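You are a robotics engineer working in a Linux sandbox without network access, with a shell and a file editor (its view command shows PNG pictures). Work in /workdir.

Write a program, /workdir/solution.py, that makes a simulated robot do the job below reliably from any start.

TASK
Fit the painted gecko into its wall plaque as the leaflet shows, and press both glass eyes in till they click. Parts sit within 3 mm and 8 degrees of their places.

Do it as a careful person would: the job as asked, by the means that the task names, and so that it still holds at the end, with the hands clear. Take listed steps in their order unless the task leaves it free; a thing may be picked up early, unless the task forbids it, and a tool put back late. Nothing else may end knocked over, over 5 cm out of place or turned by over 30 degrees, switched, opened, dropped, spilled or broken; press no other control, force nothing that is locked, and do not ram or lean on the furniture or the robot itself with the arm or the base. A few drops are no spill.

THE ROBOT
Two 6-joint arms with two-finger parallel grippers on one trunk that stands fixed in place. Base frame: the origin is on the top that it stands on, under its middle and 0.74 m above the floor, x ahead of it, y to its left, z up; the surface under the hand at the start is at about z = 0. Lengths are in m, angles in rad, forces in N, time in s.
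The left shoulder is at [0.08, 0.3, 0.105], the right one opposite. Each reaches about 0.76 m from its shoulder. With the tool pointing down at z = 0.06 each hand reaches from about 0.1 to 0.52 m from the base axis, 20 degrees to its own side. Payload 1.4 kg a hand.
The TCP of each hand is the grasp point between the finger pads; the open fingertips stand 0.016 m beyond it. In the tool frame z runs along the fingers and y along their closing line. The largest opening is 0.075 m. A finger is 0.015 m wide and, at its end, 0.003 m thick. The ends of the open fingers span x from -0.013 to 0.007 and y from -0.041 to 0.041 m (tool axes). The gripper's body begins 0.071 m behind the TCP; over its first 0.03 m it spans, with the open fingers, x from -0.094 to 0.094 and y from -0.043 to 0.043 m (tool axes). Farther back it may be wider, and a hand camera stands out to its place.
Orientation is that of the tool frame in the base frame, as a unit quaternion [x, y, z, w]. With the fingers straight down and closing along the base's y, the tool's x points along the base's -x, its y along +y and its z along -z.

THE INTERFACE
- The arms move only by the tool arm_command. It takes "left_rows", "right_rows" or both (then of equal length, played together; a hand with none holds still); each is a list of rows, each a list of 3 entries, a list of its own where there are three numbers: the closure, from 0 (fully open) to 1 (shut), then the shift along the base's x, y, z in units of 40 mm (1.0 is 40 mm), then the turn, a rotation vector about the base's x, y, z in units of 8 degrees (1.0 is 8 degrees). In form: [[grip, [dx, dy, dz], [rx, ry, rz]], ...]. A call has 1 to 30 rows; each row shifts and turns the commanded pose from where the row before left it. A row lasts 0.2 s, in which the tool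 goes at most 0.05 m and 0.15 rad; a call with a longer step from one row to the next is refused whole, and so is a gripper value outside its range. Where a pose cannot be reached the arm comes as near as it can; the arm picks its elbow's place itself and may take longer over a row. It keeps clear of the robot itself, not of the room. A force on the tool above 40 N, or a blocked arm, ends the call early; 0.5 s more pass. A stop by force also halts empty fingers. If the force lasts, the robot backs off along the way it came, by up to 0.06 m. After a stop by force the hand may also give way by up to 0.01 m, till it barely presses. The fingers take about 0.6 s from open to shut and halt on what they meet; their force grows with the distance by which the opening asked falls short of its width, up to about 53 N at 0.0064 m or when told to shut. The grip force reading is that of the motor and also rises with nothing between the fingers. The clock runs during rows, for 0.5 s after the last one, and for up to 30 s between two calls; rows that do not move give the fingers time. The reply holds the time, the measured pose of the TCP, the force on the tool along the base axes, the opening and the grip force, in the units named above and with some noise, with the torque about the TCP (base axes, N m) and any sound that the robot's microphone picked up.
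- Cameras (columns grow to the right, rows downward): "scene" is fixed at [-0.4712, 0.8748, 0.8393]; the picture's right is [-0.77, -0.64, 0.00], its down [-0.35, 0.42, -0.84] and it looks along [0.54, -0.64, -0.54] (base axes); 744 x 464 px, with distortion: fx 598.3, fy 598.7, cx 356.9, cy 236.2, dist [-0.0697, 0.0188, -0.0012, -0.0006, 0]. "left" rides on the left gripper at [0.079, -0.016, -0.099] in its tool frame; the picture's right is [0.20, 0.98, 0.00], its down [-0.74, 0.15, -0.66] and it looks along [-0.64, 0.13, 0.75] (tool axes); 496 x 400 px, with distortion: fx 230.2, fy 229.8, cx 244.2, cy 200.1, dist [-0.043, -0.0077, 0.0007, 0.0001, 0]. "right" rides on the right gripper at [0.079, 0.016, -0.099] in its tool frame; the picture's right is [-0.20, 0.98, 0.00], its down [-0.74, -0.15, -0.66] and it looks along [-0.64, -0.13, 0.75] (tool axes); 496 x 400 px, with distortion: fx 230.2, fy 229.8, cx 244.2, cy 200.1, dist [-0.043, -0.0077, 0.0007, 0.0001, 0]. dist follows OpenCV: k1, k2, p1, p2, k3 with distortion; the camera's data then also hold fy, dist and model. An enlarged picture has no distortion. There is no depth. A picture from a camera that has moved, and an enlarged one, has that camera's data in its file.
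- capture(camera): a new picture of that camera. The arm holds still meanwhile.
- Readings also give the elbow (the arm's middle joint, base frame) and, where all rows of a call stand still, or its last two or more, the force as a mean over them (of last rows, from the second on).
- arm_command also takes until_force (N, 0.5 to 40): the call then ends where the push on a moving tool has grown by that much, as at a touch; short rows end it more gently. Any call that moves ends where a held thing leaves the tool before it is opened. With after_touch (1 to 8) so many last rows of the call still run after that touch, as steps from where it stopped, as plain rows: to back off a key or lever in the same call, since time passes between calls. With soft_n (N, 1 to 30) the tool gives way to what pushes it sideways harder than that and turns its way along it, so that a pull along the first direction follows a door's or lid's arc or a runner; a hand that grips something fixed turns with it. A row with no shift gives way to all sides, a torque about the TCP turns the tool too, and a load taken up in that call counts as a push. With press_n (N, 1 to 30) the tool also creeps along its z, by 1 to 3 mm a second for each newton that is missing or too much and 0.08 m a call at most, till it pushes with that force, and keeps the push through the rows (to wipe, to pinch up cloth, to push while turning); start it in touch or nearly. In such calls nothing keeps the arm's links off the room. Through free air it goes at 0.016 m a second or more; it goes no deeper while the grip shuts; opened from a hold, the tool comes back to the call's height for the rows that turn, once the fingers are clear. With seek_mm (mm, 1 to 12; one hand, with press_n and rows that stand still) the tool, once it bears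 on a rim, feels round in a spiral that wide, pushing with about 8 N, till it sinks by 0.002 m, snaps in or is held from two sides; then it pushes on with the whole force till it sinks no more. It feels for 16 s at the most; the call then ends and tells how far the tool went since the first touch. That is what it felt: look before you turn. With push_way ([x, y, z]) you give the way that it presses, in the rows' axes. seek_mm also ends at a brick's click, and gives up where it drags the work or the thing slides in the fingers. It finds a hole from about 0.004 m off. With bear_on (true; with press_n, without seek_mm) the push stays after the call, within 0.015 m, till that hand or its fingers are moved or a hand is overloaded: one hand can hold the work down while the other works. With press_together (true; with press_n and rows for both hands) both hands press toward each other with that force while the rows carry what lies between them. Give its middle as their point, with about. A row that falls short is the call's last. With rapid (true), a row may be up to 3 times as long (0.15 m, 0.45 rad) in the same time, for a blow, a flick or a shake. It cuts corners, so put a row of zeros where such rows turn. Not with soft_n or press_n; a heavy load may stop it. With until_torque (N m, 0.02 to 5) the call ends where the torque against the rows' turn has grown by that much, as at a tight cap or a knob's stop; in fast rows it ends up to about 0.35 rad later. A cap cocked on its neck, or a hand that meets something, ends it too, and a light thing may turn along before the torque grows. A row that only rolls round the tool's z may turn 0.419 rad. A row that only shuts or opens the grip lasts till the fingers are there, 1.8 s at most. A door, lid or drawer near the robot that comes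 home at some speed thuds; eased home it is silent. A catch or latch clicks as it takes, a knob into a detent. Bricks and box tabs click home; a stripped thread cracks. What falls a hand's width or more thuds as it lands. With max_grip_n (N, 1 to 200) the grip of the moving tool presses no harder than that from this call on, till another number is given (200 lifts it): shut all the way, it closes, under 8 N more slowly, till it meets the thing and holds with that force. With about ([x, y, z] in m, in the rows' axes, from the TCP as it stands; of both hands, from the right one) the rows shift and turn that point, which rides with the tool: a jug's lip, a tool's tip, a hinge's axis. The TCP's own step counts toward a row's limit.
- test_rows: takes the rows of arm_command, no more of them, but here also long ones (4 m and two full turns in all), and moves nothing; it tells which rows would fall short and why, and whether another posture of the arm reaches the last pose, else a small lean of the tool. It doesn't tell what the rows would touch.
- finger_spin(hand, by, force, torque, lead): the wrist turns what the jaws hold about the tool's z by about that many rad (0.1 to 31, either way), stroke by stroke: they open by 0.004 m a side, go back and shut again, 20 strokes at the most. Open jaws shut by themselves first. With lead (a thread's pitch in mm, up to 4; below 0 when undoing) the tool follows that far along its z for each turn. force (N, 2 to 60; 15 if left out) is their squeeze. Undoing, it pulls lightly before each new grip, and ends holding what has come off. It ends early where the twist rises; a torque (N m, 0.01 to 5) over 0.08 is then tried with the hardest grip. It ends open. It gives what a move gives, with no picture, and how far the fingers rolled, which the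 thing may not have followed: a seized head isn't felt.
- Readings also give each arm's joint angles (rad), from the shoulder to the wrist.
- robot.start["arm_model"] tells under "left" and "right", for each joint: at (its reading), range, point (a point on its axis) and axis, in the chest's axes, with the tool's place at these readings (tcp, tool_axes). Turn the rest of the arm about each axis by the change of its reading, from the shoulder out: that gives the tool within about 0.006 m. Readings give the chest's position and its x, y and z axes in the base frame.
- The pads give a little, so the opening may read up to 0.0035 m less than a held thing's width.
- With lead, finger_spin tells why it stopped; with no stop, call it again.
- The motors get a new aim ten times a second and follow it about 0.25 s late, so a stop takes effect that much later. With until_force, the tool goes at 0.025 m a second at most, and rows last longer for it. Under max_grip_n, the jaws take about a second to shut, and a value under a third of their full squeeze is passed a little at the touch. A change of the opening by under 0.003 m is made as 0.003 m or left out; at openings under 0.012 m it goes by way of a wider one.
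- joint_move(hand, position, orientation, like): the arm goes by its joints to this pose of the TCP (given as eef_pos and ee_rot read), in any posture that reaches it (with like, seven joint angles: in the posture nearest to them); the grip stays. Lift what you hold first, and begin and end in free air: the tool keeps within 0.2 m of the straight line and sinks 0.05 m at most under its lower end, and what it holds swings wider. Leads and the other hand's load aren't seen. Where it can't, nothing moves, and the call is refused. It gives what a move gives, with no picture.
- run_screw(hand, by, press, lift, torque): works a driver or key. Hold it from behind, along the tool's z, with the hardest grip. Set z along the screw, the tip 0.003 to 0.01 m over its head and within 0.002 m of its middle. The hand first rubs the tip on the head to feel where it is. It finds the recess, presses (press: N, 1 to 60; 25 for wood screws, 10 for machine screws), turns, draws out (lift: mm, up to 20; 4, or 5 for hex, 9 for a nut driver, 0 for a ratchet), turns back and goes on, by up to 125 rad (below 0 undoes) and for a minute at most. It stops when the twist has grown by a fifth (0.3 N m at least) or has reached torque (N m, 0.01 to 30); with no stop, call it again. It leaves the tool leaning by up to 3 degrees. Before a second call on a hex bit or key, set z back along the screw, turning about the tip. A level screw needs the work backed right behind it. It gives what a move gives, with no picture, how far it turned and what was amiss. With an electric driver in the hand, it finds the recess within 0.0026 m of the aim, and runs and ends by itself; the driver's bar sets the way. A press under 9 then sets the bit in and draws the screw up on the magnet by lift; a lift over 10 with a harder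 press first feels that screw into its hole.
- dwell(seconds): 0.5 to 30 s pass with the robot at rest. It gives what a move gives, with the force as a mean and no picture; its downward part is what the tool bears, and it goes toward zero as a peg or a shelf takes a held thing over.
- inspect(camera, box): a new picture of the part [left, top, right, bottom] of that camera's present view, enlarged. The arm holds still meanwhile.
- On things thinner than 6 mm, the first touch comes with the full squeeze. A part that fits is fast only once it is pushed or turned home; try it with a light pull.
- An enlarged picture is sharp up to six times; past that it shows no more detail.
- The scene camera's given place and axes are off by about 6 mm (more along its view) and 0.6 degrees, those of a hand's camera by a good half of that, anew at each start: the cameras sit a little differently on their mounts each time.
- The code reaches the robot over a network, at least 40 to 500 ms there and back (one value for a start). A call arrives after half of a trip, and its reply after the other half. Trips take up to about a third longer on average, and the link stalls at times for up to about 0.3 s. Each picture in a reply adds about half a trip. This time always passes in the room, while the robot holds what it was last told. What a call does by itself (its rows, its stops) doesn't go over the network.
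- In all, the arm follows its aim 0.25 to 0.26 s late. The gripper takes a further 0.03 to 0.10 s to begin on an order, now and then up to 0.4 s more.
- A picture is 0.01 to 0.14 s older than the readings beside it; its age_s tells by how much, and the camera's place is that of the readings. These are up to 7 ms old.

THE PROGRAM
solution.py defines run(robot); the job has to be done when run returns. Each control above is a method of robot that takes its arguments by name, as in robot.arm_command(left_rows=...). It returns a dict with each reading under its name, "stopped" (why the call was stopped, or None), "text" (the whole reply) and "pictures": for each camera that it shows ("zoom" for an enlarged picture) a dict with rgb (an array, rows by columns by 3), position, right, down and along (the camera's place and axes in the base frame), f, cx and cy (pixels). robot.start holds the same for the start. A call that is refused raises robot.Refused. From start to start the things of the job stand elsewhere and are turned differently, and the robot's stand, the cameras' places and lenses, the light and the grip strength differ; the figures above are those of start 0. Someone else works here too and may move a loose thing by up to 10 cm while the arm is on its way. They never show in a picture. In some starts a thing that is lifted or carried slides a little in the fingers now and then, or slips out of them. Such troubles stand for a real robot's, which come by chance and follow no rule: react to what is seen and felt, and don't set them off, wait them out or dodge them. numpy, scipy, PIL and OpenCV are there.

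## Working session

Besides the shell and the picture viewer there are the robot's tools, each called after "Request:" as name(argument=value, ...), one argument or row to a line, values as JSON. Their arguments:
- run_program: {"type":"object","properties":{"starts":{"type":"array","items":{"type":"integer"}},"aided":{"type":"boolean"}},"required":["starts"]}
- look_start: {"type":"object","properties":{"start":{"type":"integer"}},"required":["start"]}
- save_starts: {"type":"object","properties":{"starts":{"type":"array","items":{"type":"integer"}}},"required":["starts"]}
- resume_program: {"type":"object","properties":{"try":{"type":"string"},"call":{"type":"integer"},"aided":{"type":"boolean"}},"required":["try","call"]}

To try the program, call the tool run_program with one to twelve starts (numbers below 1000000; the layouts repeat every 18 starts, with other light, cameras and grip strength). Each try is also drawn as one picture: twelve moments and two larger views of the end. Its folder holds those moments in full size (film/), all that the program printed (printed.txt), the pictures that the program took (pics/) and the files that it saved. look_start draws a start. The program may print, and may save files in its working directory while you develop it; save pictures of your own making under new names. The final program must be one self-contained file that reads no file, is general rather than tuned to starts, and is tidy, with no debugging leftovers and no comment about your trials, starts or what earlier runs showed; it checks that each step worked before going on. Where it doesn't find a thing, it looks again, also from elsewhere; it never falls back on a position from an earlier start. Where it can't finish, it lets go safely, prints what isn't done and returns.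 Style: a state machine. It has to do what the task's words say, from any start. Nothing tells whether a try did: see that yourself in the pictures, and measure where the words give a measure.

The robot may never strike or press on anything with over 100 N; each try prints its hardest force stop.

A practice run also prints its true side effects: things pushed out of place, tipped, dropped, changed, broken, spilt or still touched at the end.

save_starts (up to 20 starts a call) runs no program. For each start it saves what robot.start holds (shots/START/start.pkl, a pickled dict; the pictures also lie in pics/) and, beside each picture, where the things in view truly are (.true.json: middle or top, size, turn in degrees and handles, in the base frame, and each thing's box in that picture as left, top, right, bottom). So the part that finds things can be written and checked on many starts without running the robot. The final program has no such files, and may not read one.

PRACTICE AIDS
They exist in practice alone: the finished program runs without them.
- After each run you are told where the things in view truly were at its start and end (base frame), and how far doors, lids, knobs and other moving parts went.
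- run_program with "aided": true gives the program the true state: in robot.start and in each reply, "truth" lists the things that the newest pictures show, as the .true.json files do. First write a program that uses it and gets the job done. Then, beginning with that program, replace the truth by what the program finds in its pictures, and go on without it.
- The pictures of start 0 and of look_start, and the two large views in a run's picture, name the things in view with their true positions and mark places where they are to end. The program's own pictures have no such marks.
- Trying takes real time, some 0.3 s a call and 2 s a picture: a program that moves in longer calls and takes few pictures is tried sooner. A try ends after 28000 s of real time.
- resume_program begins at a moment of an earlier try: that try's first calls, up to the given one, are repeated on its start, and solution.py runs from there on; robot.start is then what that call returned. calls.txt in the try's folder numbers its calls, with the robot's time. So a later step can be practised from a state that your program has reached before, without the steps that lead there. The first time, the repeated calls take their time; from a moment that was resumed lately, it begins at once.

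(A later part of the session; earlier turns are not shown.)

View /workdir/v/m0.png

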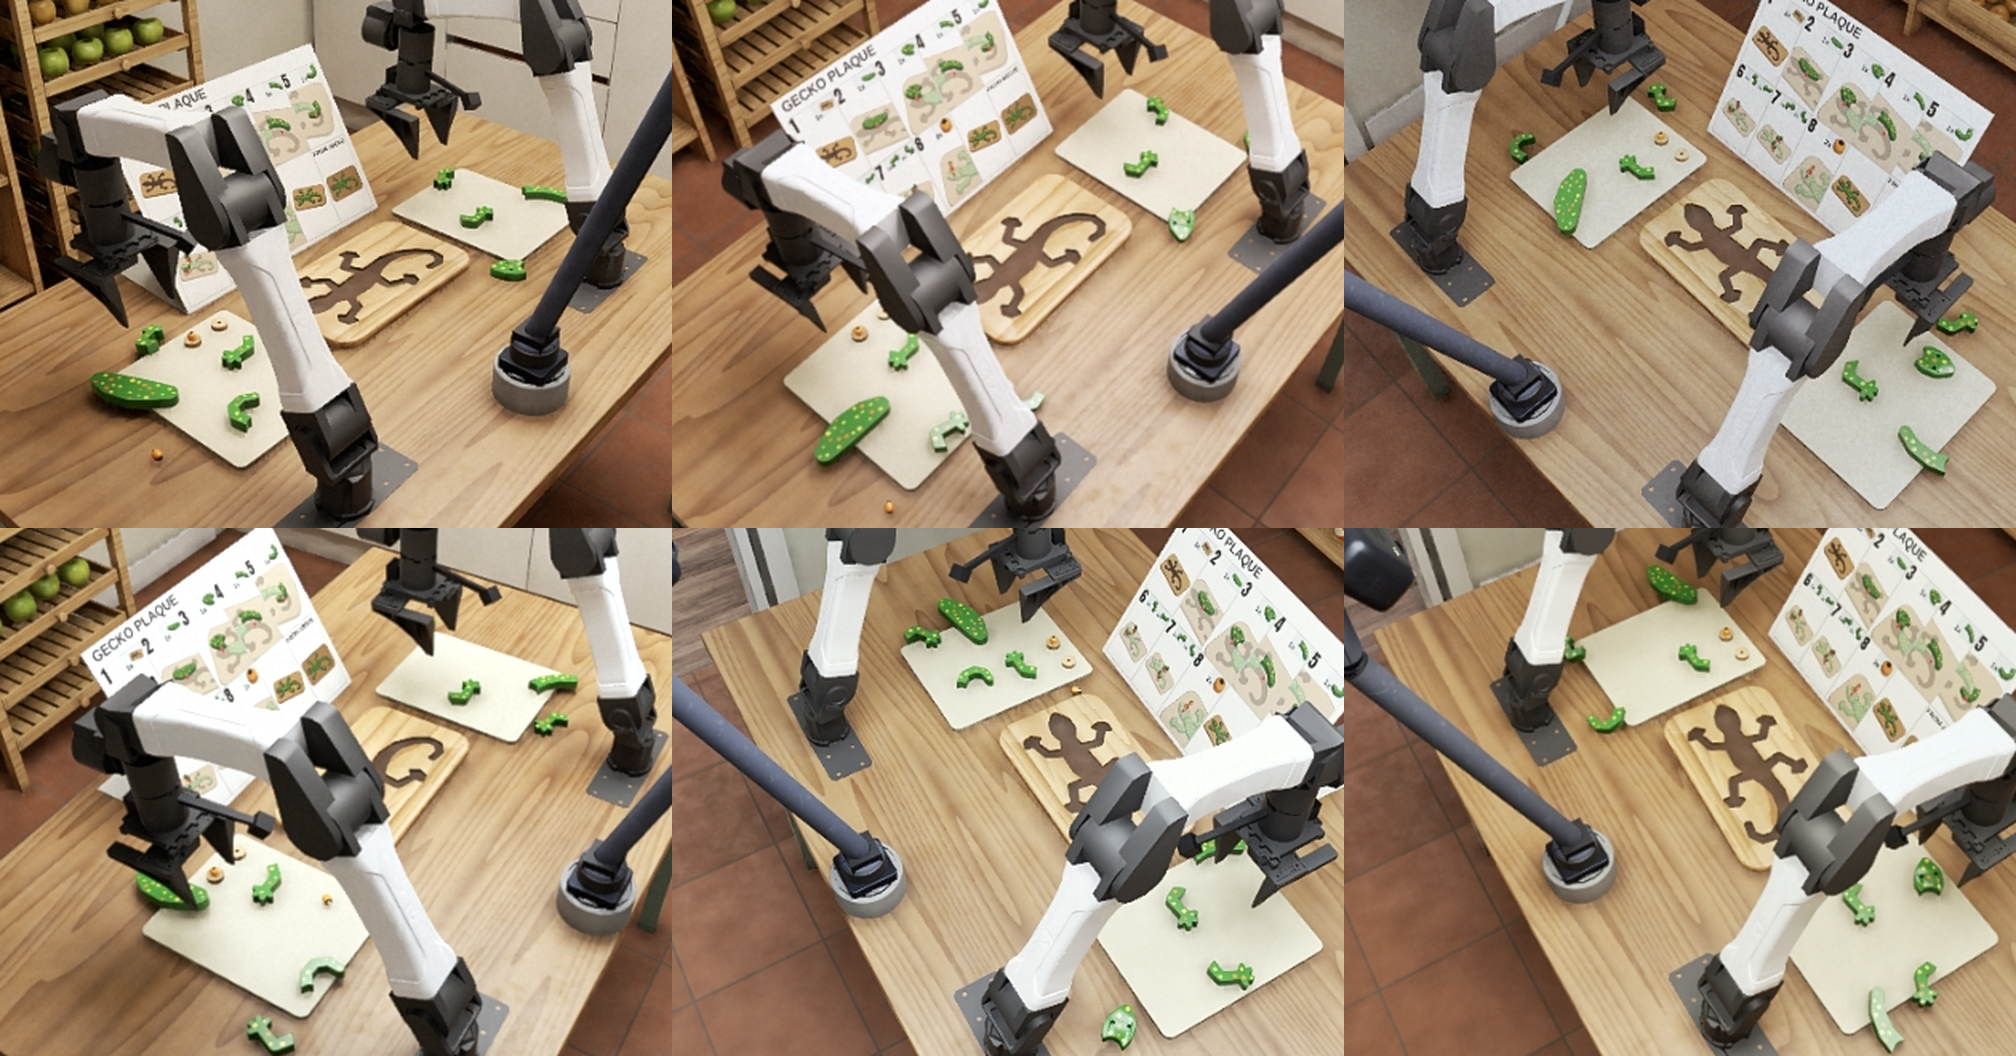

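Request:
look_start(
  start=1,
)

```text
time_s: 0.0
left_eef_pos: [0.3975, 0.2969, 0.1212]
left_ee_rot: [0.0, 1.0, -0.002, -0.005]
left_force: [0.7, -1.4, 0.2]
left_ft_torque: [0.0, 0.02, -0.02]
left_width: 0.075
left_finger_force: 0.0
left_joint angles: [0.007, 0.44, 0.0, 1.304, 1.41, 1.566, 0.005]
left_elbow: [0.192, 0.2991, 0.344]
right_eef_pos: [0.3957, -0.2967, 0.1228]
right_ee_rot: [0.0, 1.0, 0.002, -0.014]
right_force: [-0.2, 0.5, 1.2]
right_ft_torque: [0.0, -0.03, 0.01]
right_width: 0.075
right_finger_force: 0.1
right_joint angles: [0.007, 0.45, 0.0, 1.286, 1.435, 1.566, 0.007]
right_elbow: [0.1948, -0.299, 0.3431]
chest position: [-0.0, -0.0002, 0.105]
chest axes: [[1.0, 0.0, 0.0], [0.0, 1.0, 0.0], [0.0, 0.0, 1.0]]
pictures: runs/002_start1/pics/000_scene.png, runs/002_start1/pics/000_right.png, runs/002_start1/pics/000_left.png
```

View /workdir/runs/002_start1/pics/000_scene.png

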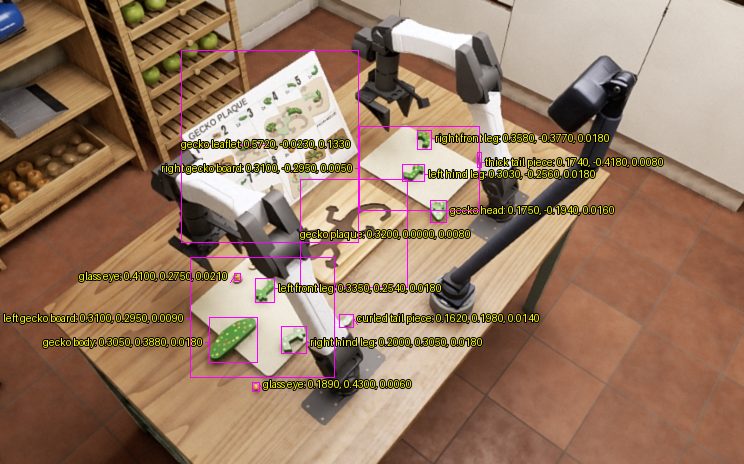

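View /workdir/v/m1.png

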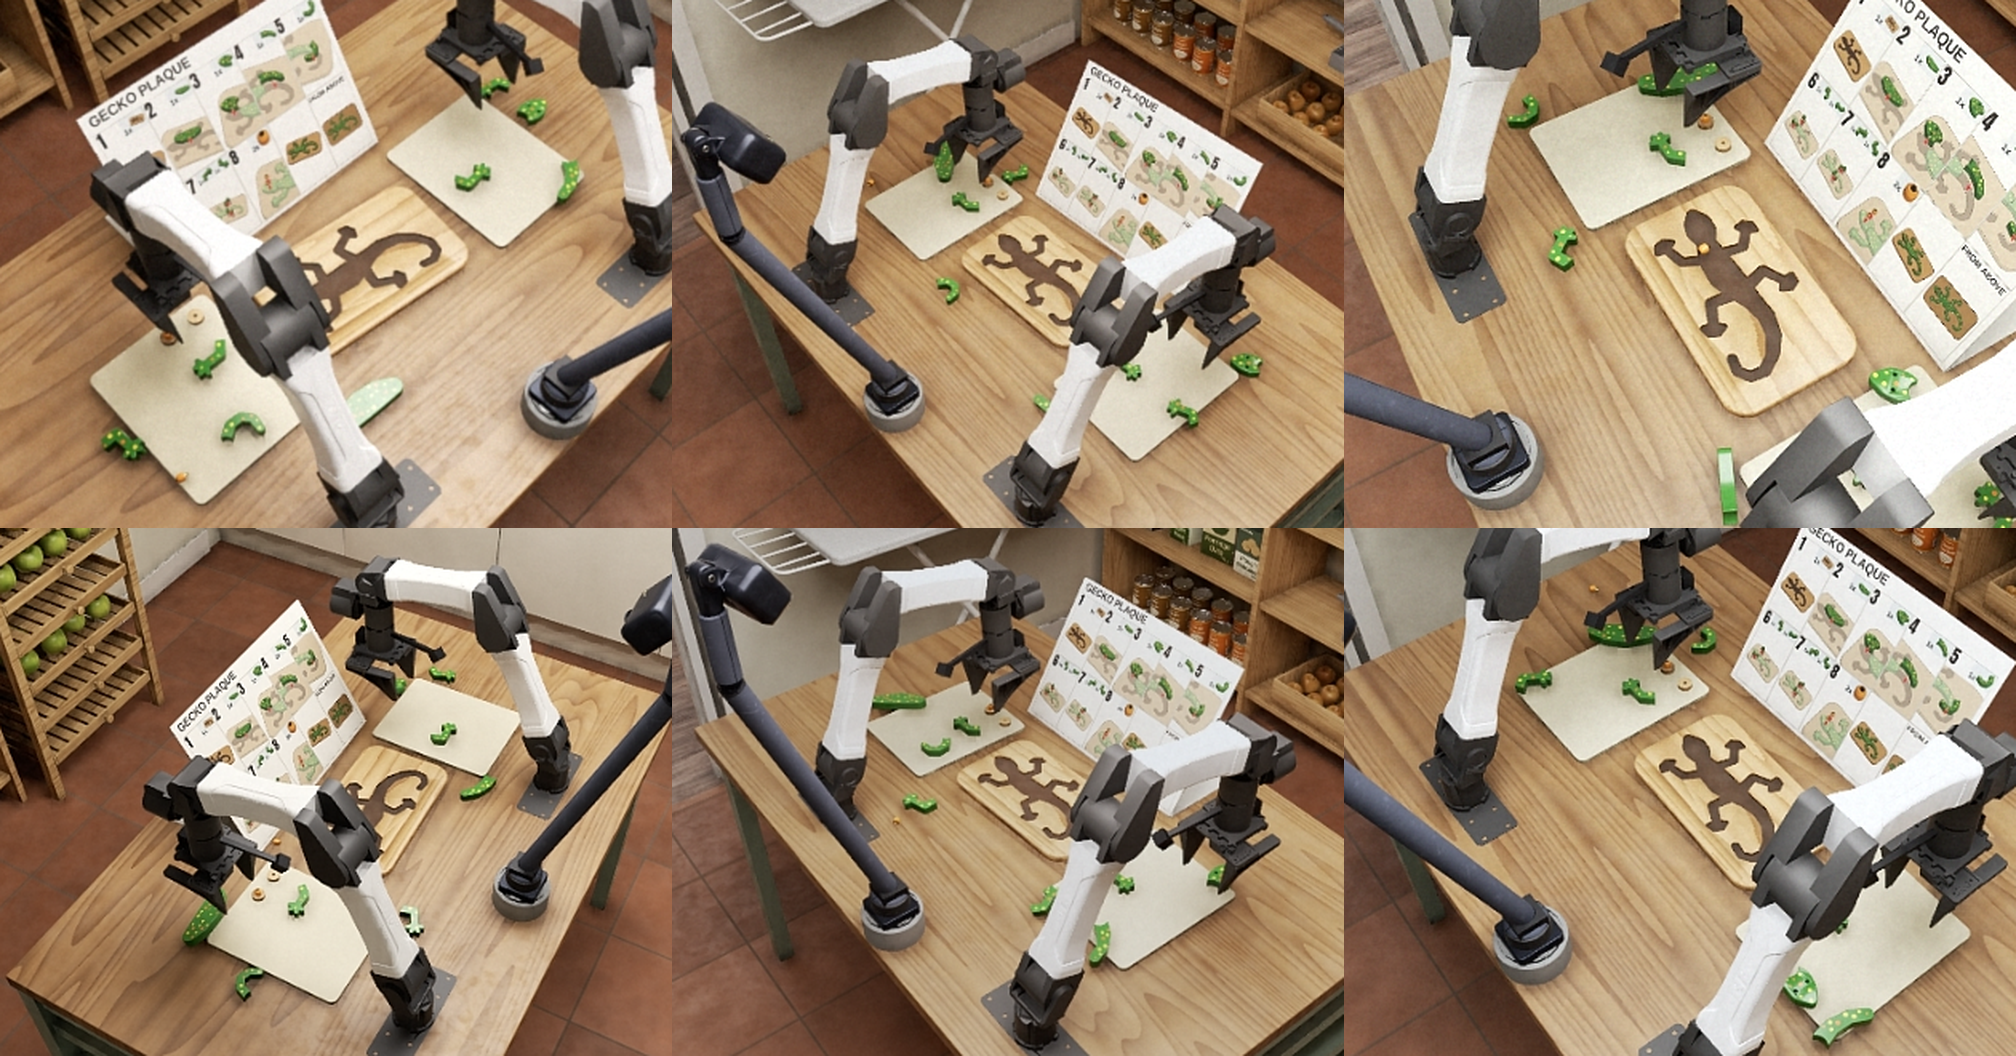

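View /workdir/v/m2.png

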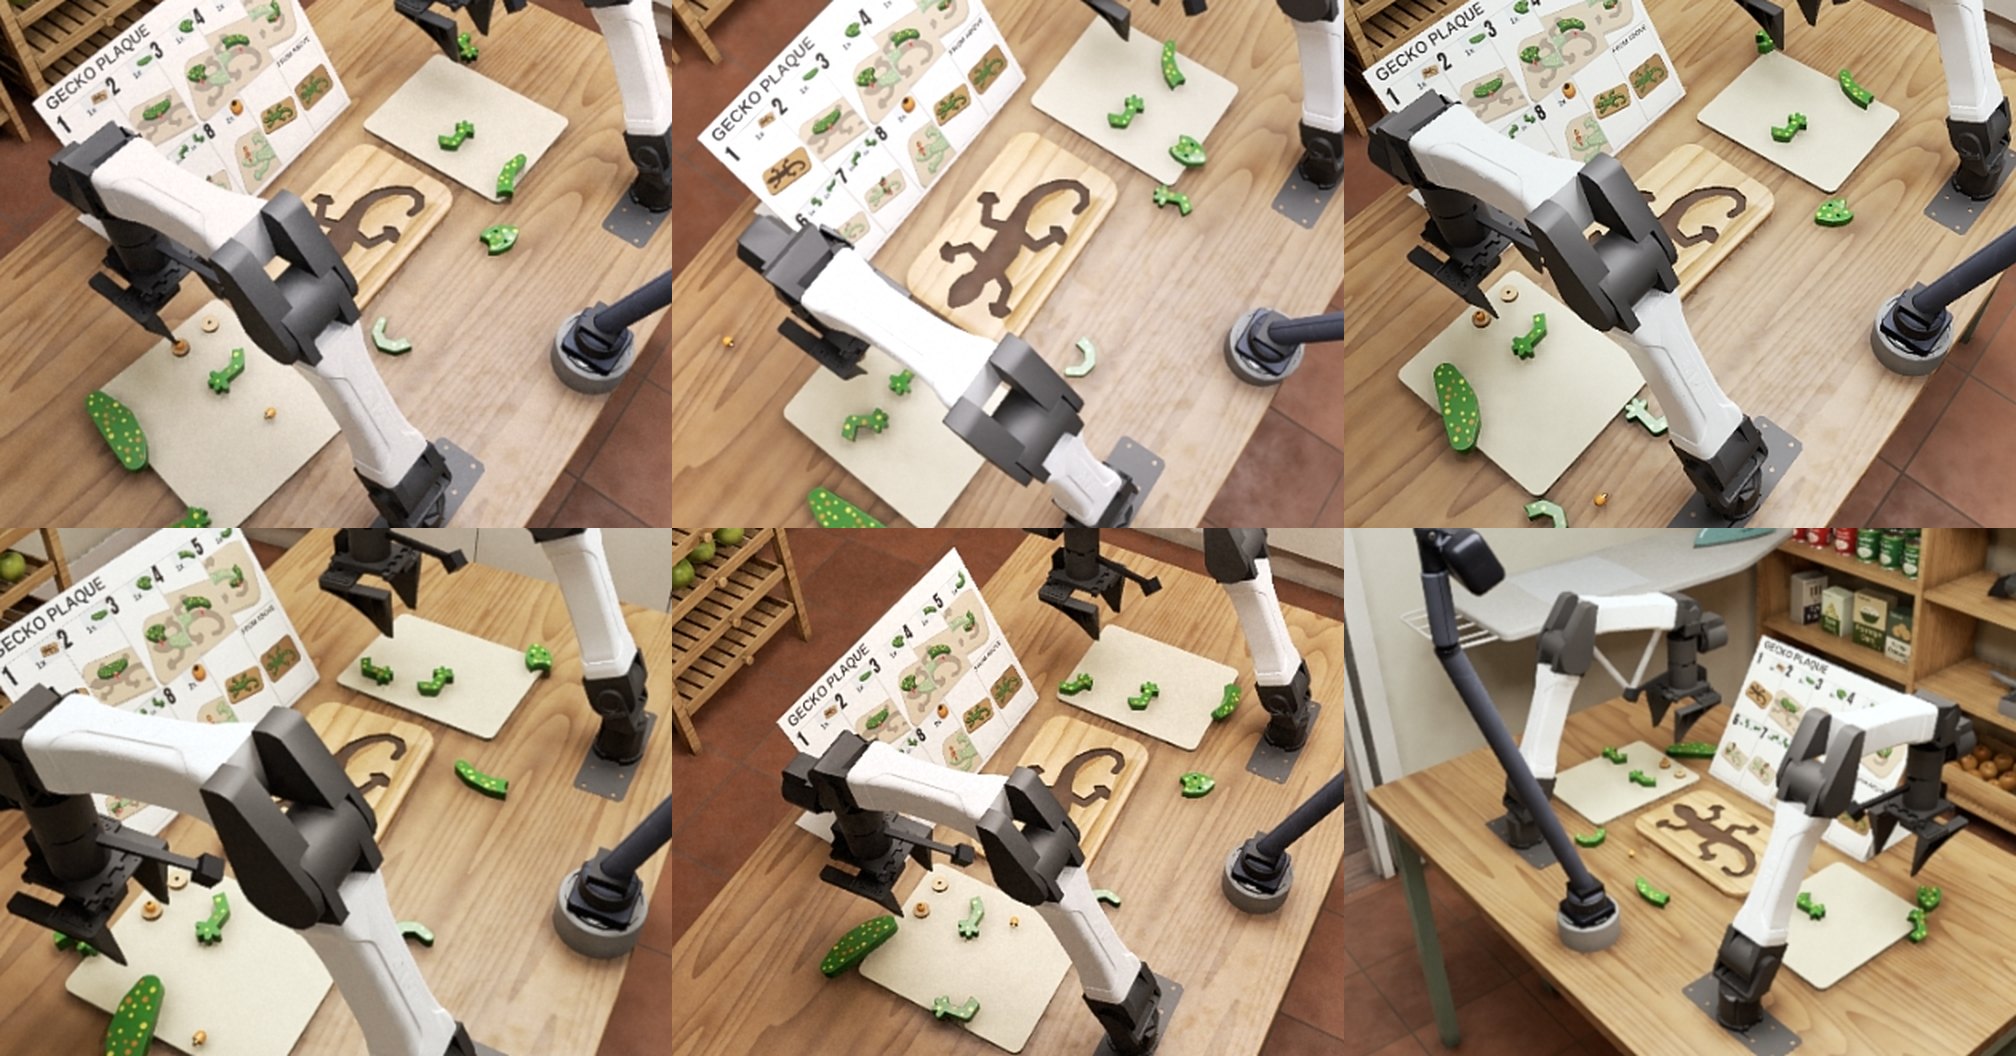

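```bash
cd /workdir; cat > solution.py <<'EOF'
import numpy as np, time
from scipy.spatial.transform import Rotation as Rot
def show(r):
    print(r['text']); print({k:(v['rgb'].shape,{a:b for a,b in v.items() if a!='rgb'}) for k,v in r.get('pictures',{}).items()}); print([k for k in r]); print('-----')
def run(robot):
    print([a for a in dir(robot) if not a.startswith('__')])
    print(robot.start.get('truth'))
    r=robot.arm_command(right_rows=[[0,[0,-0.5,0.5],[0,0,0]]]*6,left_rows=[[0,[0,0.5,0.5],[0,0,0]]]*6); show(r)
    r=robot.capture(camera='scene'); show(r)
    r=robot.inspect(camera='scene',box=[350,60,560,260]); show(r)
    r=robot.inspect(camera='scene',box=[350,60,474,137]); show(r)
    r=robot.inspect(camera='scene',box=[280,170,440,340]); show(r)
    r=robot.inspect(camera='left',box=[0,0,496,400]); show(r)
    r=robot.inspect(camera='left',box=[150,100,350,260]); show(r)
    r=robot.dwell(seconds=1); show(r)
    r=robot.test_rows(left_rows=[[0,[0,-5,0],[0,0,0]]]*3); print(r)
EOF
```

```text
(no output)
```

Request:
run_program(
  starts=[8],
  aided=true,
)

```text
start 8: the program ran to its end; ended at 6 s after 9 calls; force stops 0; side effects: none; picture: runs/003_start8/film.png
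truly, at the start (base frame, m): gecko plaque middle [0.351, 0.058, 0.008], turned -90.0 degrees; gecko body middle [0.466, 0.415, 0.018], turned -16.0 degrees; gecko head middle [0.44, -0.151, 0.018], turned -44.0 degrees; thick tail piece middle [0.211, -0.153, 0.015], turned 64.0 degrees; curled tail piece middle [0.241, 0.488, 0.008], turned -22.0 degrees; right front leg middle [0.445, -0.328, 0.018], turned -52.0 degrees; left front leg middle [0.385, 0.304, 0.018], turned -105.0 degrees; right hind leg middle [0.19, 0.234, 0.008], turned 11.0 degrees; left hind leg middle [0.353, -0.206, 0.018], turned -60.0 degrees; glass eye middle [0.46, 0.325, 0.021], turned -90.0 degrees; glass eye middle [0.348, 0.133, 0.016], turned 4.0 degrees; left gecko board middle [0.36, 0.345, 0.009], turned -90.0 degrees; right gecko board middle [0.36, -0.245, 0.005], turned -90.0 degrees; gecko leaflet middle [0.61, 0.043, 0.133], turned -91.0 degrees
truly, at the end (base frame, m): gecko plaque middle [0.351, 0.058, 0.008], turned -90.0 degrees; gecko body middle [0.466, 0.415, 0.018], turned -16.0 degrees; gecko head middle [0.44, -0.151, 0.018], turned -44.0 degrees; thick tail piece middle [0.211, -0.153, 0.015], turned 64.0 degrees; curled tail piece middle [0.241, 0.488, 0.008], turned -22.0 degrees; right front leg middle [0.445, -0.328, 0.018], turned -52.0 degrees; left front leg middle [0.385, 0.304, 0.018], turned -105.0 degrees; right hind leg middle [0.19, 0.234, 0.008], turned 11.0 degrees; left hind leg middle [0.353, -0.206, 0.018], turned -60.0 degrees; glass eye middle [0.46, 0.325, 0.021], turned -90.0 degrees; glass eye middle [0.348, 0.133, 0.016], turned 4.0 degrees; left gecko board middle [0.36, 0.345, 0.009], turned -90.0 degrees; right gecko board middle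 [0.36, -0.245, 0.005], turned -90.0 degrees; gecko leaflet middle [0.61, 0.043, 0.133], turned -91.0 degrees
es', 'right_elbow', 'chest position', 'chest axes', 'truth', 'pictures']
-----
{'stopped': None, 'text': 'left hand would fall short: row 1, 2, 3 (row 1: joint 4 at its end (1 is at the shoulder); short by 0.089 m and 0.0 rad; no clear posture reaches the last pose from here)', 'left hand would fall short': 'row 1, 2, 3 (row 1: joint 4 at its end (1 is at the shoulder); short by 0.089 m and 0.0 rad; no clear posture reaches the last pose from here)', 'truth': [{'name': 'gecko plaque', 'centre': [0.351, 0.058, 0.008], 'size': [0.31, 0.188, 0.016], 'yaw': -90.0, 'tilt': 0, 'foot_top_z': [0.0, 0.016]}, {'name': 'gecko body', 'centre': [0.466, 0.415, 0.018], 'size': [0.124, 0.045, 0.016], 'yaw': -16.0, 'tilt': 0, 'foot_top_z': [0.01, 0.026]}, {'name': 'gecko head', 'centre': [0.44, -0.151, 0.018], 'size': [0.057, 0.041, 0.016], 'yaw': -44.0, 'tilt': 0, 'foot_top_z': [0.01, 0.026]}, {'name': 'thick tail piece', 'centre': [0.211, -0.153, 0.015], 'size': [0.08, 0.039, 0.016], 'yaw': 64.0, 'tilt': 90, 'foot_top_z': [-0.014, 0.045]}, {'name': 'curled tail piece', 'centre': [0.241, 0.488, 0.008], 'size': [0.047, 0.056, 0.016], 'yaw': -22.0, 'tilt': 0, 'foot_top_z': [0.0, 0.016]}, {'name': 'right front leg', 'centre': [0.445, -0.328, 0.018], 'size': [0.044, 0.056, 0.016], 'yaw': -52.0, 'tilt': 0, 'foot_top_z': [0.01, 0.026]}, {'name': 'left front leg', 'centre': [0.385, 0.304, 0.018], 'size': [0.06, 0.047, 0.016], 'yaw': -105.0, 'tilt': 0, 'foot_top_z': [0.01, 0.026]}, {'name': 'right hind leg', 'centre': [0.19, 0.234, 0.008], 'size': [0.052, 0.055, 0.016], 'yaw': 11.0, 'tilt': 0, 'foot_top_z': [0.0, 0.016]}, {'name': 'left hind leg', 'centre': [0.353, -0.206, 0.018], 'size':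 [0.054, 0.056, 0.016], 'yaw': -60.0, 'tilt': 0, 'foot_top_z': [0.01, 0.026]}, {'name': 'glass eye', 'centre': [0.46, 0.325, 0.021], 'size': [0.012, 0.012, 0.017], 'yaw': -90.0, 'tilt': 0, 'foot_top_z': [0.012, 0.029]}, {'name': 'glass eye', 'centre': [0.348, 0.133, 0.016], 'size': [0.012, 0.012, 0.017], 'yaw': 4.0, 'tilt': 88, 'foot_top_z': [0.01, 0.023]}, {'name': 'left gecko board', 'centre': [0.36, 0.345, 0.009], 'size': [0.21, 0.26, 0.018], 'yaw': -90.0, 'tilt': 0, 'foot_top_z': [0.0, 0.018]}, {'name': 'right gecko board', 'centre': [0.36, -0.245, 0.005], 'size': [0.21, 0.26, 0.01], 'yaw': -90.0, 'tilt': 0, 'foot_top_z': [0.0, 0.01]}, {'name': 'gecko leaflet', 'centre': [0.61, 0.043, 0.133], 'size': [0.42, 0.193, 0.265], 'yaw': -91.0, 'tilt': 0, 'foot_top_z': [0.0, 0.265]}], 'pictures': {}}
```

```bash
cd /workdir/runs/003_start8; ls -la . pics film; cat calls.txt; cut -c1-900 printed.txt | grep -v '^left_\|^right_\|^chest' | head -90; cat pics/003*.json
```

```text
.:
total 1288
drwxr-xr-x 4 agent agent    4096 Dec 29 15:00 .
drwxr-xr-x 4 agent agent    4096 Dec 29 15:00 ..
-rw-r--r-- 1 agent agent     148 Jan  1  1970 calls.txt
drwxr-xr-x 2 agent agent    4096 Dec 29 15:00 film
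-rw-r--r-- 1 agent agent 1280879 Jan  1  1970 film.png
drwxr-xr-x 2 agent agent    4096 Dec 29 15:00 pics
-rw-r--r-- 1 agent agent    9836 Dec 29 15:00 printed.txt
-rw-r--r-- 1 agent agent     961 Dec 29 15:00 solution.py

film:
total 4712
drwxr-xr-x 2 agent agent   4096 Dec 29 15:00 .
drwxr-xr-x 4 agent agent   4096 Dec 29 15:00 ..
-rw-r--r-- 1 agent agent 398246 Jan  1  1970 00_0s.png
-rw-r--r-- 1 agent agent 398246 Jan  1  1970 01_0s.png
-rw-r--r-- 1 agent agent 398246 Jan  1  1970 02_0s.png
-rw-r--r-- 1 agent agent 398374 Jan  1  1970 03_1s.png
-rw-r--r-- 1 agent agent 398374 Jan  1  1970 04_1s.png
-rw-r--r-- 1 agent agent 398374 Jan  1  1970 05_1s.png
-rw-r--r-- 1 agent agent 398374 Jan  1  1970 06_1s.png
-rw-r--r-- 1 agent agent 398374 Jan  1  1970 07_1s.png
-rw-r--r-- 1 agent agent 398374 Jan  1  1970 08_1s.png
-rw-r--r-- 1 agent agent 398216 Jan  1  1970 09_6s.png
-rw-r--r-- 1 agent agent 398216 Jan  1  1970 10_6s.png
-rw-r--r-- 1 agent agent 398216 Jan  1  1970 11_6s.png

pics:
total 4200
drwxr-xr-x 2 agent agent   4096 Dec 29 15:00 .
drwxr-xr-x 4 agent agent   4096 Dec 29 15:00 ..
-rw-r--r-- 1 agent agent    277 Jan  1  1970 000_left.json
-rw-r--r-- 1 agent agent 277083 Jan  1  1970 000_left.png
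-rw-r--r-- 1 agent agent    279 Jan  1  1970 000_right.json
-rw-r--r-- 1 agent agent 264941 Jan  1  1970 000_right.png
-rw-r--r-- 1 agent agent    278 Jan  1  1970 000_scene.json
-rw-r--r-- 1 agent agent 649853 Jan  1  1970 000_scene.png
-rw-r--r-- 1 agent agent    279 Jan  1  1970 002_scene.json
-rw-r--r-- 1 agent agent 650720 Jan  1  1970 002_scene.png
-rw-r--r-- 1 agent agent    200 Jan  1  1970 003_zoom.json
-rw-r--r-- 1 agent agent 666338 Jan  1  1970 003_zoom.png
-rw-r--r-- 1 agent agent    200 Jan  1  1970 004_zoom.json
-rw-r--r-- 1 agent agent 589946 Jan  1  1970 004_zoom.png
-rw-r--r-- 1 agent agent    200 Jan  1  1970 005_zoom.json
-rw-r--r-- 1 agent agent 609126 Jan  1  1970 005_zoom.png
-rw-r--r-- 1 agent agent    199 Jan  1  1970 006_zoom.json
-rw-r--r-- 1 agent agent 286128 Jan  1  1970 006_zoom.png
-rw-r--r-- 1 agent agent    197 Jan  1  1970 007_zoom.json
-rw-r--r-- 1 agent agent 248013 Jan  1  1970 007_zoom.png
1 1.1 s arm_command
2 1.4 s capture
3 1.9 s inspect
4 2.3 s inspect
5 2.9 s inspect
6 3.4 s inspect
7 3.8 s inspect
8 5.8 s dwell
9 6.1 s test_rows
['Refused', '_answer', '_n', 'start']
[{'name': 'gecko plaque', 'centre': [0.351, 0.058, 0.008], 'size': [0.31, 0.188, 0.016], 'yaw': -90.0, 'tilt': 0, 'foot_top_z': [0.0, 0.016]}, {'name': 'gecko body', 'centre': [0.466, 0.415, 0.018], 'size': [0.124, 0.045, 0.016], 'yaw': -16.0, 'tilt': 0, 'foot_top_z': [0.01, 0.026]}, {'name': 'gecko head', 'centre': [0.44, -0.151, 0.018], 'size': [0.057, 0.041, 0.016], 'yaw': -44.0, 'tilt': 0, 'foot_top_z': [0.01, 0.026]}, {'name': 'thick tail piece', 'centre': [0.211, -0.153, 0.015], 'size': [0.08, 0.039, 0.016], 'yaw': 64.0, 'tilt': 90, 'foot_top_z': [-0.014, 0.045]}, {'name': 'curled tail piece', 'centre': [0.241, 0.488, 0.008], 'size': [0.047, 0.056, 0.016], 'yaw':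 -22.0, 'tilt': 0, 'foot_top_z': [0.0, 0.016]}, {'name': 'right front leg', 'centre': [0.445, -0.328, 0.018], 'size': [0.044, 0.056, 0.016], 'yaw': -52.0, 'tilt': 0, 'foot_top_z': [0.01, 0.026]}, {'name': 'left front leg', 
time_s: 1.1
left hand out of reach, approached as far as the arm can: row 2 (row 2: joint 4 at its end (1 is at the shoulder); short by 0.014 m and 0.0 rad)
right hand out of reach, approached as far as the arm can: row 2 (row 2: joint 4 at its end (1 is at the shoulder); short by 0.019 m and 0.0 rad)
left joints allow a turn about the tool's z of: [2.094, -2.094]
right joints allow a turn about the tool's z of: [2.094, -2.094]
{}
['stopped', 'text', 'time_s', 'left_eef_pos', 'left_ee_rot', 'left_force', 'left_ft_torque', 'left_width', 'left_finger_force', 'left_joint angles', 'left_elbow', 'left hand out of reach, approached as far as the arm can', 'right_eef_pos', 'right_ee_rot', 'right_force', 'right_ft_torque', 'right_width', 'right_finger_force', 'right_joint angles', 'right_elbow', 'right hand out of reach, approached as far as the arm can', "left joints allow a turn about the tool's z of", "right joints allow a turn about the tool's z of", 'chest position', 'chest axes', 'truth', 'pictures']
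-----
taken
{'scene': ((464, 744, 3), {'position': array([ 0.0569, -0.4014,  0.9277]), 'right': array([ 0.8585, -0.5127,  0.    ]), 'down': array([-0.4342, -0.7271, -0.5318]), 'along': array([ 0.2727,  0.4566, -0.8469]), 'f': 518.2, 'cx': 356.9, 'cy': 236.2, 'fy': 518.6, 'dist': array([-0.0697,  0.0188, -0.0012, -0.0006,  0.    ]), 'model': 'radial', 'age_s': 0.035})}
['stopped', 'text', 'taken', 'truth', 'pictures']
-----
2.27 times; it has an f, cx and cy of its own
{'zoom': ((462, 744, 3), {'position': array([ 0.0569, -0.4014,  0.9277]), 'right': array([ 0.8585, -0.5127,  0.    ]), 'down': array([-0.4342, -0.7271, -0.5318]), 'along': array([ 0.2727,  0.4566, -0.8469]), 'f': 1177.7, 'cx': 144.8, 'cy': 406.8, 'age_s': 0.046})}
['stopped', 'text', '2.27 times; it has an f, cx and cy of its own', 'truth', 'pictures']
-----
5.88 times; it has an f, cx and cy of its own
{'zoom': ((462, 744, 3), {'position': array([ 0.0569, -0.4014,  0.9277]), 'right': array([ 0.8585, -0.5127,  0.    ]), 'down': array([-0.4342, -0.7271, -0.5318]), 'along': array([ 0.2727,  0.4566, -0.8469]), 'f': 3044.8, 'cx': 44.2, 'cy': 1045.3, 'age_s': 0.038})}
['stopped', 'text', '5.88 times; it has an f, cx and cy of its own', 'truth', 'pictures']
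-----
2.71 times; it has an f, cx and cy of its own
{'zoom': ((462, 744, 3), {'position': array([ 0.0569, -0.4014,  0.9277]), 'right': array([ 0.8585, -0.5127,  0.    ]), 'down': array([-0.4342, -0.7271, -0.5318]), 'along': array([ 0.2727,  0.4566, -0.8469]), 'f': 1402.5, 'cx': 363.3, 'cy': 179.3, 'age_s': 0.083})}
['stopped', 'text', '2.71 times; it has an f, cx and cy of its own', 'truth', 'pictures']
-----
0.78 times; it has an f, cx and cy of its own
{'zoom': ((394, 496, 3), {'position': array([0.3203, 0.3092, 0.2484]), 'right': array([-0.2012,  0.9795, -0.0028]), 'down': array([0.7408, 0.1541, 0.6539]), 'along': array([ 0.6409,  0.1295, -0.7566]), 'f': 179.0, 'cx': 239.8, 'cy': 199.6, 'age_s': 0.034})}
['stopped', 'text', '0.78 times; it has an f, cx and cy of its own', 'truth', 'pictures']
-----
2.42 times; it has an f, cx and cy of its own
{'zoom': ((394, 496, 3), {'position': array([0.3203, 0.3092, 0.2484]), 'right': array([-0.2012,  0.9795, -0.0028]), 'down': array([0.7408, 0.1541, 0.654 ]), 'along': array([ 0.641 ,  0.1296, -0.7566]), 'f': 556.6, 'cx': 233.3, 'cy': 247.5, 'age_s': 0.045})}
['stopped', 'text', '2.42 times; it has an f, cx and cy of its own', 'truth', 'pictures']
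-----
time_s: 5.8
{}
['stopped', 'text', 'time_s', 'left_eef_pos', 'left_ee_rot', 'left_force', 'left_mean force', 'left_ft_torque', 'left_width', 'left_finger_force', 'left_joint angles', 'left_elbow', 'right_eef_pos', 'right_ee_rot', 'right_force', 'right_mean force', 'right_ft_torque', 'right_width', 'right_finger_force', 'right_joint angles', 'right_elbow', 'chest position', 'chest axes', 'truth', 'pictures']
-----
{'stopped': None, 'text': 'left hand would fall short: row 1, 2, 3 (row 1: joint 4 at its end (1 is at the shoulder); short by 0.089 m and 0.0 rad; no clear posture reaches the last pose from here)', 'left hand would fall short': 'row 1, 2, 3 (row 1: joint 4 at its end (1 is at the shoulder); short by 0.089 m and 0.0 rad; no clear posture reaches the last pose from here)', 'truth': [{'name': 'gecko plaque', 'centre': [0.351, 0.058, 0.008], 'size': [0.31, 0.188, 0.016], 'yaw': -90.0, 'tilt': 0, 'foot_top_z': [0.0, 0.016]}, {'name': 'gecko body', 'centre': [0.466, 0.415, 0.018], 'size': [0.124, 0.045, 0.016], 'yaw': -16.0, 'tilt': 0, 'foot_top_z': [0.01, 0.026]}, {'name': 'gecko head', 'centre': [0.44, -0.151, 0.018], 'size': [0.057, 0.041, 0.016], 'yaw': -44.0, 'tilt': 0, 'foot_top_z': [0.01, 0.026]}, {'name': 'thick tail piece', 'centre': [0.211, -0.153, 0.015], 'size': [0.08, 0.039, 0.0
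{"position": [0.0569, -0.4014, 0.9277], "right": [0.8585, -0.5127, 0.0], "down": [-0.4342, -0.7271, -0.5318], "along": [0.2727, 0.4566, -0.8469], "f": 1177.7, "cx": 144.8, "cy": 406.8, "age_s": 0.046}
```

View /workdir/runs/003_start8/pics/003_zoom.png

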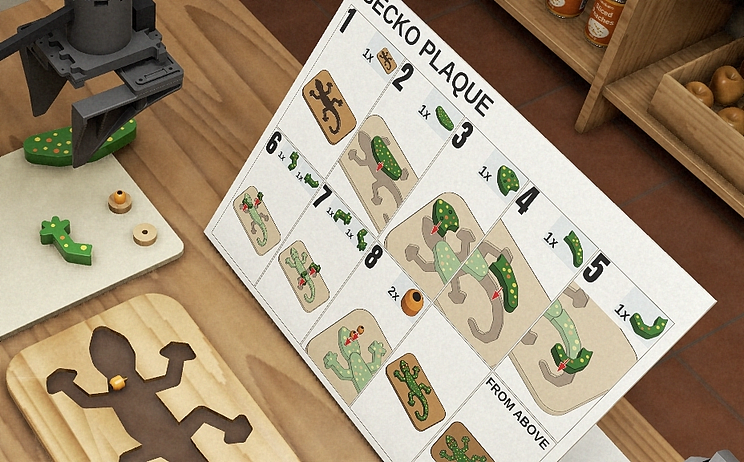

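View /workdir/runs/003_start8/pics/005_zoom.png

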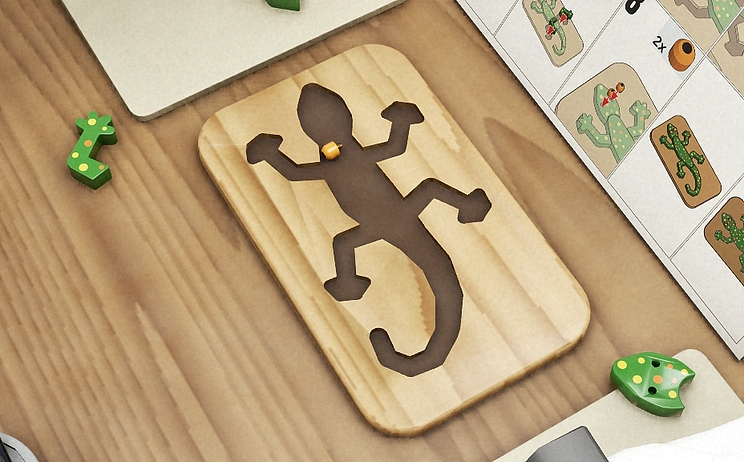

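```bash
cd /workdir/runs/003_start8; grep '^left_\|^right_' printed.txt | head -20
```

```text
left_eef_pos: [0.3971, 0.3264, 0.1501]
left_ee_rot: [0.001, 1.0, -0.002, -0.003]
left_force: [-6.3, -1.5, -3.2]
left_ft_torque: [0.0, -0.04, 0.04]
left_width: 0.0749
left_finger_force: 0.1
left_joint angles: [-0.07, 0.452, 0.0, 1.169, 1.525, 1.569, -0.072]
left_elbow: [0.195, 0.309, 0.343]
right_eef_pos: [0.3968, -0.3211, 0.1476]
right_ee_rot: [-0.001, 1.0, 0.003, -0.008]
right_force: [-2.9, -0.4, -1.6]
right_ft_torque: [0.0, -0.03, -0.04]
right_width: 0.0749
right_finger_force: 0.0
right_joint angles: [-0.056, 0.459, 0.0, 1.171, 1.527, 1.567, -0.058]
right_elbow: [0.1971, -0.3082, 0.3417]
left_eef_pos: [0.3973, 0.3264, 0.1502]
left_ee_rot: [0.0, 1.0, -0.002, -0.002]
left_force: [-1.7, -0.8, -1.4]
left_mean force: [-2.19, -0.48, -1.37]
```

```bash
mkdir -p /workdir/dev; cd /workdir; cat > dev/kin0.py <<'EOF'
import numpy as np, pickle
from scipy.spatial.transform import Rotation as Rot
def pose(R,p):
    T=np.eye(4);T[:3,:3]=R;T[:3,3]=p;return T
def rv(v): return Rot.from_rotvec(v).as_matrix()
def fk(model,q,chest=(0,0,0.105)):
    T=np.eye(4)
    for a,p,d in zip(model['axis'],model['point'],np.array(q)-model['at']):
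        a=np.array(a,float)
        if not a.any(): continue
        R=rv(a/np.linalg.norm(a)*d);T=T@pose(R,p-R@p)
    T=T@pose(np.array(model['tool_axes']).T,model['tcp']);T[:3,3]+=chest
    return T
if __name__=='__main__':
    np.set_printoptions(precision=4,suppress=True,linewidth=150)
    for s in (0,1,5,9):
        d=pickle.load(open(f'shots/{s}/start.pkl','rb'))
        for h in ('left','right'):
            m=d['arm_model'][h]
            q0=np.array([0,0,0,np.pi/2,np.pi/2,np.pi/2,0])
            T=np.eye(4);pts=[];ax=[]
            for a,p,dd in zip(m['axis'],m['point'],q0-m['at']):
                a=np.array(a,float)
                pts.append(T[:3,:3]@p+T[:3,3]);ax.append(T[:3,:3]@a)
                if not a.any(): continue
                R=rv(a/np.linalg.norm(a)*dd);T=T@pose(R,p-R@p)
            if s<1: print(np.c_[pts,ax])
            print(s,h,fk(m,q0,(0,0,0))[:3].ravel(), d['chest position'])
EOF
python3 dev/kin0.py
```

```text
[[ 0.06    0.3    -0.0409  0.      0.     -1.    ]
 [ 0.08    0.2999  0.     -0.      1.      0.    ]
 [ 0.08    0.2999  0.      0.      0.      0.    ]
 [ 0.08    0.3     0.264  -0.      1.      0.    ]
 [ 0.3249  0.2999  0.324  -0.      1.      0.    ]
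 [ 0.3645  0.3     0.2501  1.      0.      0.0001]
 [ 0.325   0.3     0.2148 -0.0001 -0.      1.    ]]
0 left [-1.     -0.      0.0001  0.281  -0.      1.      0.      0.3    -0.0001  0.     -1.      0.0838] [-0.0002, 0.0, 0.1049]
[[ 0.06   -0.3    -0.0409  0.      0.      1.    ]
 [ 0.08   -0.3     0.      0.0001  1.      0.    ]
 [ 0.08   -0.3     0.      0.      0.      0.    ]
 [ 0.08   -0.3     0.264   0.0001  1.      0.    ]
 [ 0.325  -0.3     0.324   0.0001  1.     -0.    ]
 [ 0.3644 -0.3001  0.25   -1.      0.0001  0.    ]
 [ 0.325  -0.3     0.2147 -0.      0.0001 -1.    ]]
0 right [-1.      0.0002 -0.      0.281   0.0001  1.      0.0001 -0.3     0.      0.0001 -1.      0.0838] [-0.0002, 0.0, 0.1049]
1 left [-1.     -0.0001 -0.      0.281  -0.0001  1.      0.      0.3001  0.      0.     -1.      0.0837] [-0.0, -0.0002, 0.105]
1 right [-1.     -0.0001 -0.      0.281  -0.0001  1.     -0.     -0.3     0.     -0.0001 -1.      0.0837] [-0.0, -0.0002, 0.105]
5 left [-1.     -0.     -0.      0.281  -0.0001  1.      0.      0.3     0.      0.     -1.      0.0838] [-0.0, 0.0001, 0.105]
5 right [-1.      0.      0.      0.281  -0.      1.      0.0001 -0.3    -0.0001  0.0001 -1.      0.0837] [-0.0, 0.0001, 0.105]
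9 left [-1.      0.      0.      0.281   0.      1.      0.      0.3    -0.0001  0.     -1.      0.0838] [-0.0001, -0.0001, 0.1049]
9 right [-1.      0.0001 -0.      0.2809  0.0002  1.      0.0001 -0.3     0.      0.     -1.      0.0837] [-0.0001, -0.0001, 0.1049]
```

```bash
cd /workdir; cat > dev/base0.py <<'EOF'
import numpy as np, pickle, time, cv2
from scipy.spatial.transform import Rotation as Rot
np.set_printoptions(precision=4,suppress=True,linewidth=170)
def pose(R,p):
    T=np.eye(4);T[:3,:3]=R;T[:3,3]=p;return T
def rv(v): return cv2.Rodrigues(np.asarray(v,float))[0]
def logr(R): return Rot.from_matrix(R).as_rotvec()
def rx(a): return rv([a,0,0])
def ry(a): return rv([0,a,0])
def rz(a): return rv([0,0,a])
DOWN=np.diag([-1.,1,-1])
SIDE={'left':1,'right':-1}
LO=np.array([-2.5,-1.53,0.04,-1.535,-1.53,-2.059]);HI=np.array([2.5,2.05,3.05,1.535,1.53,2.059])
FORE=np.hypot(.245,.06);FA=np.arctan2(.06,.245)
def angles(hand,q):
    s=SIDE[hand];return np.array([-s*q[0],q[1],q[3],q[4],s*(q[5]-np.pi/2),s*q[6]])
def fk(hand,a):
    Z=rz(a[0]);P=ry(a[1]+a[2]+a[3]-np.pi)
    w=np.array([.02+.264*np.sin(a[1]),0,.105+.264*np.cos(a[1])])+ry(a[1]+a[2]-np.pi/2)@[.245,0,.06]+P@[0,0,-.074]
    R=Z@P@rx(a[4])@rz(a[5])@DOWN
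    return pose(R,np.array([.06,.3*SIDE[hand],0])+Z@w+R@[.044,0,.1662])
def ik(hand,T):
    R=T[:3,:3];w=T[:3,3]-R@[.044,0,.1662]-[.06,.3*SIDE[hand],0]
    a0=np.arctan2(w[1],w[0]);M=rz(-a0)@R@DOWN
    p=np.arctan2(M[0,2],M[2,2]);a4=-np.arcsin(np.clip(M[1,2],-1,1));a5=np.arctan2(M[1,0],M[1,1])
    r=np.hypot(w[0],w[1])-.02+.074*np.sin(p);z=w[2]-.105+.074*np.cos(p)
    d=np.hypot(r,z);c=(d*d-.264**2-FORE**2)/(2*.264*FORE)
    if abs(c)>1: return None
    e=np.arccos(c);a1=np.arctan2(r,z)-np.arctan2(FORE*np.sin(e),.264+FORE*c);a2=e+FA
    return np.array([a0,a1,a2,p+np.pi-a1-a2,a4,a5])
def margin(hand,T):
    a=ik(hand,T)
    return -9 if a is None else min((a-LO).min(),(HI-a).min())
class Bot:
    def __init__(s,robot):
        s.r=robot;s.last=robot.start;s.log=[];s.n=0;s.grip={'left':0,'right':0}
        s.cmd={h:pose(DOWN,[.4,.3*SIDE[h],.13]) for h in SIDE}
    def call(s,name,tag=None,**kw):
        r=getattr(s.r,name)(**kw);s.n+=1
        if 'left_eef_pos' in r: s.last=r
        d={k:v for k,v in r.items() if k!='pictures'}
        s.log.append(dict(n=s.n,name=name,tag=tag,kw=kw,reply=d,state={k:v for k,v in s.last.items() if k not in('pictures','truth','arm_model')},cmd={h:s.cmd[h].copy() for h in SIDE}))
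        if r.get('stopped') or any('reach' in k for k in r): print(s.n,r.get('stopped'),[(k,v) for k,v in r.items() if 'reach' in k])
        return r
    def T(s,h): return pose(Rot.from_quat(s.last[h+'_ee_rot']).as_matrix(),s.last[h+'_eef_pos'])
    def a(s,h): return angles(h,s.last[h+'_joint angles'])
    def rows(s,h,Ts):
        out=[];P=s.cmd[h]
        for T in Ts:
            out.append([s.grip[h],((T[:3,3]-P[:3,3])/.04).tolist(),(logr(T[:3,:3]@P[:3,:3].T)/np.radians(8)).tolist()]);P=T
        s.cmd[h]=P;return out
    def go(s,h,T,step=.03,turn=.12,still=1,tag=None,**kw):
        a0,a1=ik(h,s.cmd[h]),ik(h,T)
        assert margin(h,T)>0,(h,T,a1)
        n=1
        while True:
            Ts=[fk(h,a0+(a1-a0)*t) for t in np.linspace(0,1,n+1)]
            if all(np.linalg.norm(A[:3,3]-B[:3,3])<step and np.linalg.norm(logr(A[:3,:3]@B[:3,:3].T))<turn for A,B in zip(Ts,Ts[1:])):break
            n+=1
        Ts=Ts[1:]+[T]*still
        for i in range(0,len(Ts),30): r=s.call('arm_command',tag=tag,**{h+'_rows':s.rows(h,Ts[i:i+30])},**kw)
        return r
    def zoom(s,cam,pic,P,rad,tag=None):
        d=np.array(P)-pic['position'];z=d@pic['along'];x,y=d@pic['right']/z,d@pic['down']/z
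        k=1+pic['dist'][0]*(x*x+y*y)+pic['dist'][1]*(x*x+y*y)**2
        u,v=pic['f']*x*k+pic['cx'],pic['f']*y*k+pic['cy'];H,W=pic['rgb'].shape[:2]
        hh=max(rad*pic['f']/z,H/12);ww=hh*W/H
        u=np.clip(u,ww,W-ww);v=np.clip(v,hh,H-hh)
        return s.call('inspect',tag=tag,camera=cam,box=[int(u-ww),int(v-hh),int(u+ww),int(v+hh)])['pictures']['zoom']
    def save(s): pickle.dump(s.log,open('log.pkl','wb'))
EOF
cat > dev/exp1.py <<'EOF'
def run(robot):
    b=Bot(robot)
    try:
        print(b.T('left'),ik('left',b.T('left')),b.a('left'),fk('left',b.a('left')))
        for i in range(3):
            b.go('left',b.cmd['left'],tag='zero');print(b.T('left')[:3,3],b.T('right')[:3,3])
        for ax in range(3):
            for d in [1]*10+[-1]*16+[1]*6:
                T=b.cmd['left'].copy();T[ax,3]+=d*.001;b.go('left',T,still=0,tag='step')
                print(ax,T[:3,3],b.T('left')[:3,3],ik('left',T)-b.a('left'),b.last['left_force'])
        for h in SIDE:
            b.go(h,pose(rz(SIDE[h]*1.2)@ry(-.3)@DOWN,[.16,SIDE[h]*.62,.15]))
        pic=b.call('capture',camera='scene')['pictures']['scene']
        for t in robot.start['truth']:
            if 'board' in t['name']: continue
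            b.zoom('scene',pic,t['centre'],max(t['size'])*.5,tag=t['name'])
    finally: b.save()
EOF
cat dev/base0.py dev/exp1.py > solution.py
```

```text
(no output)
```

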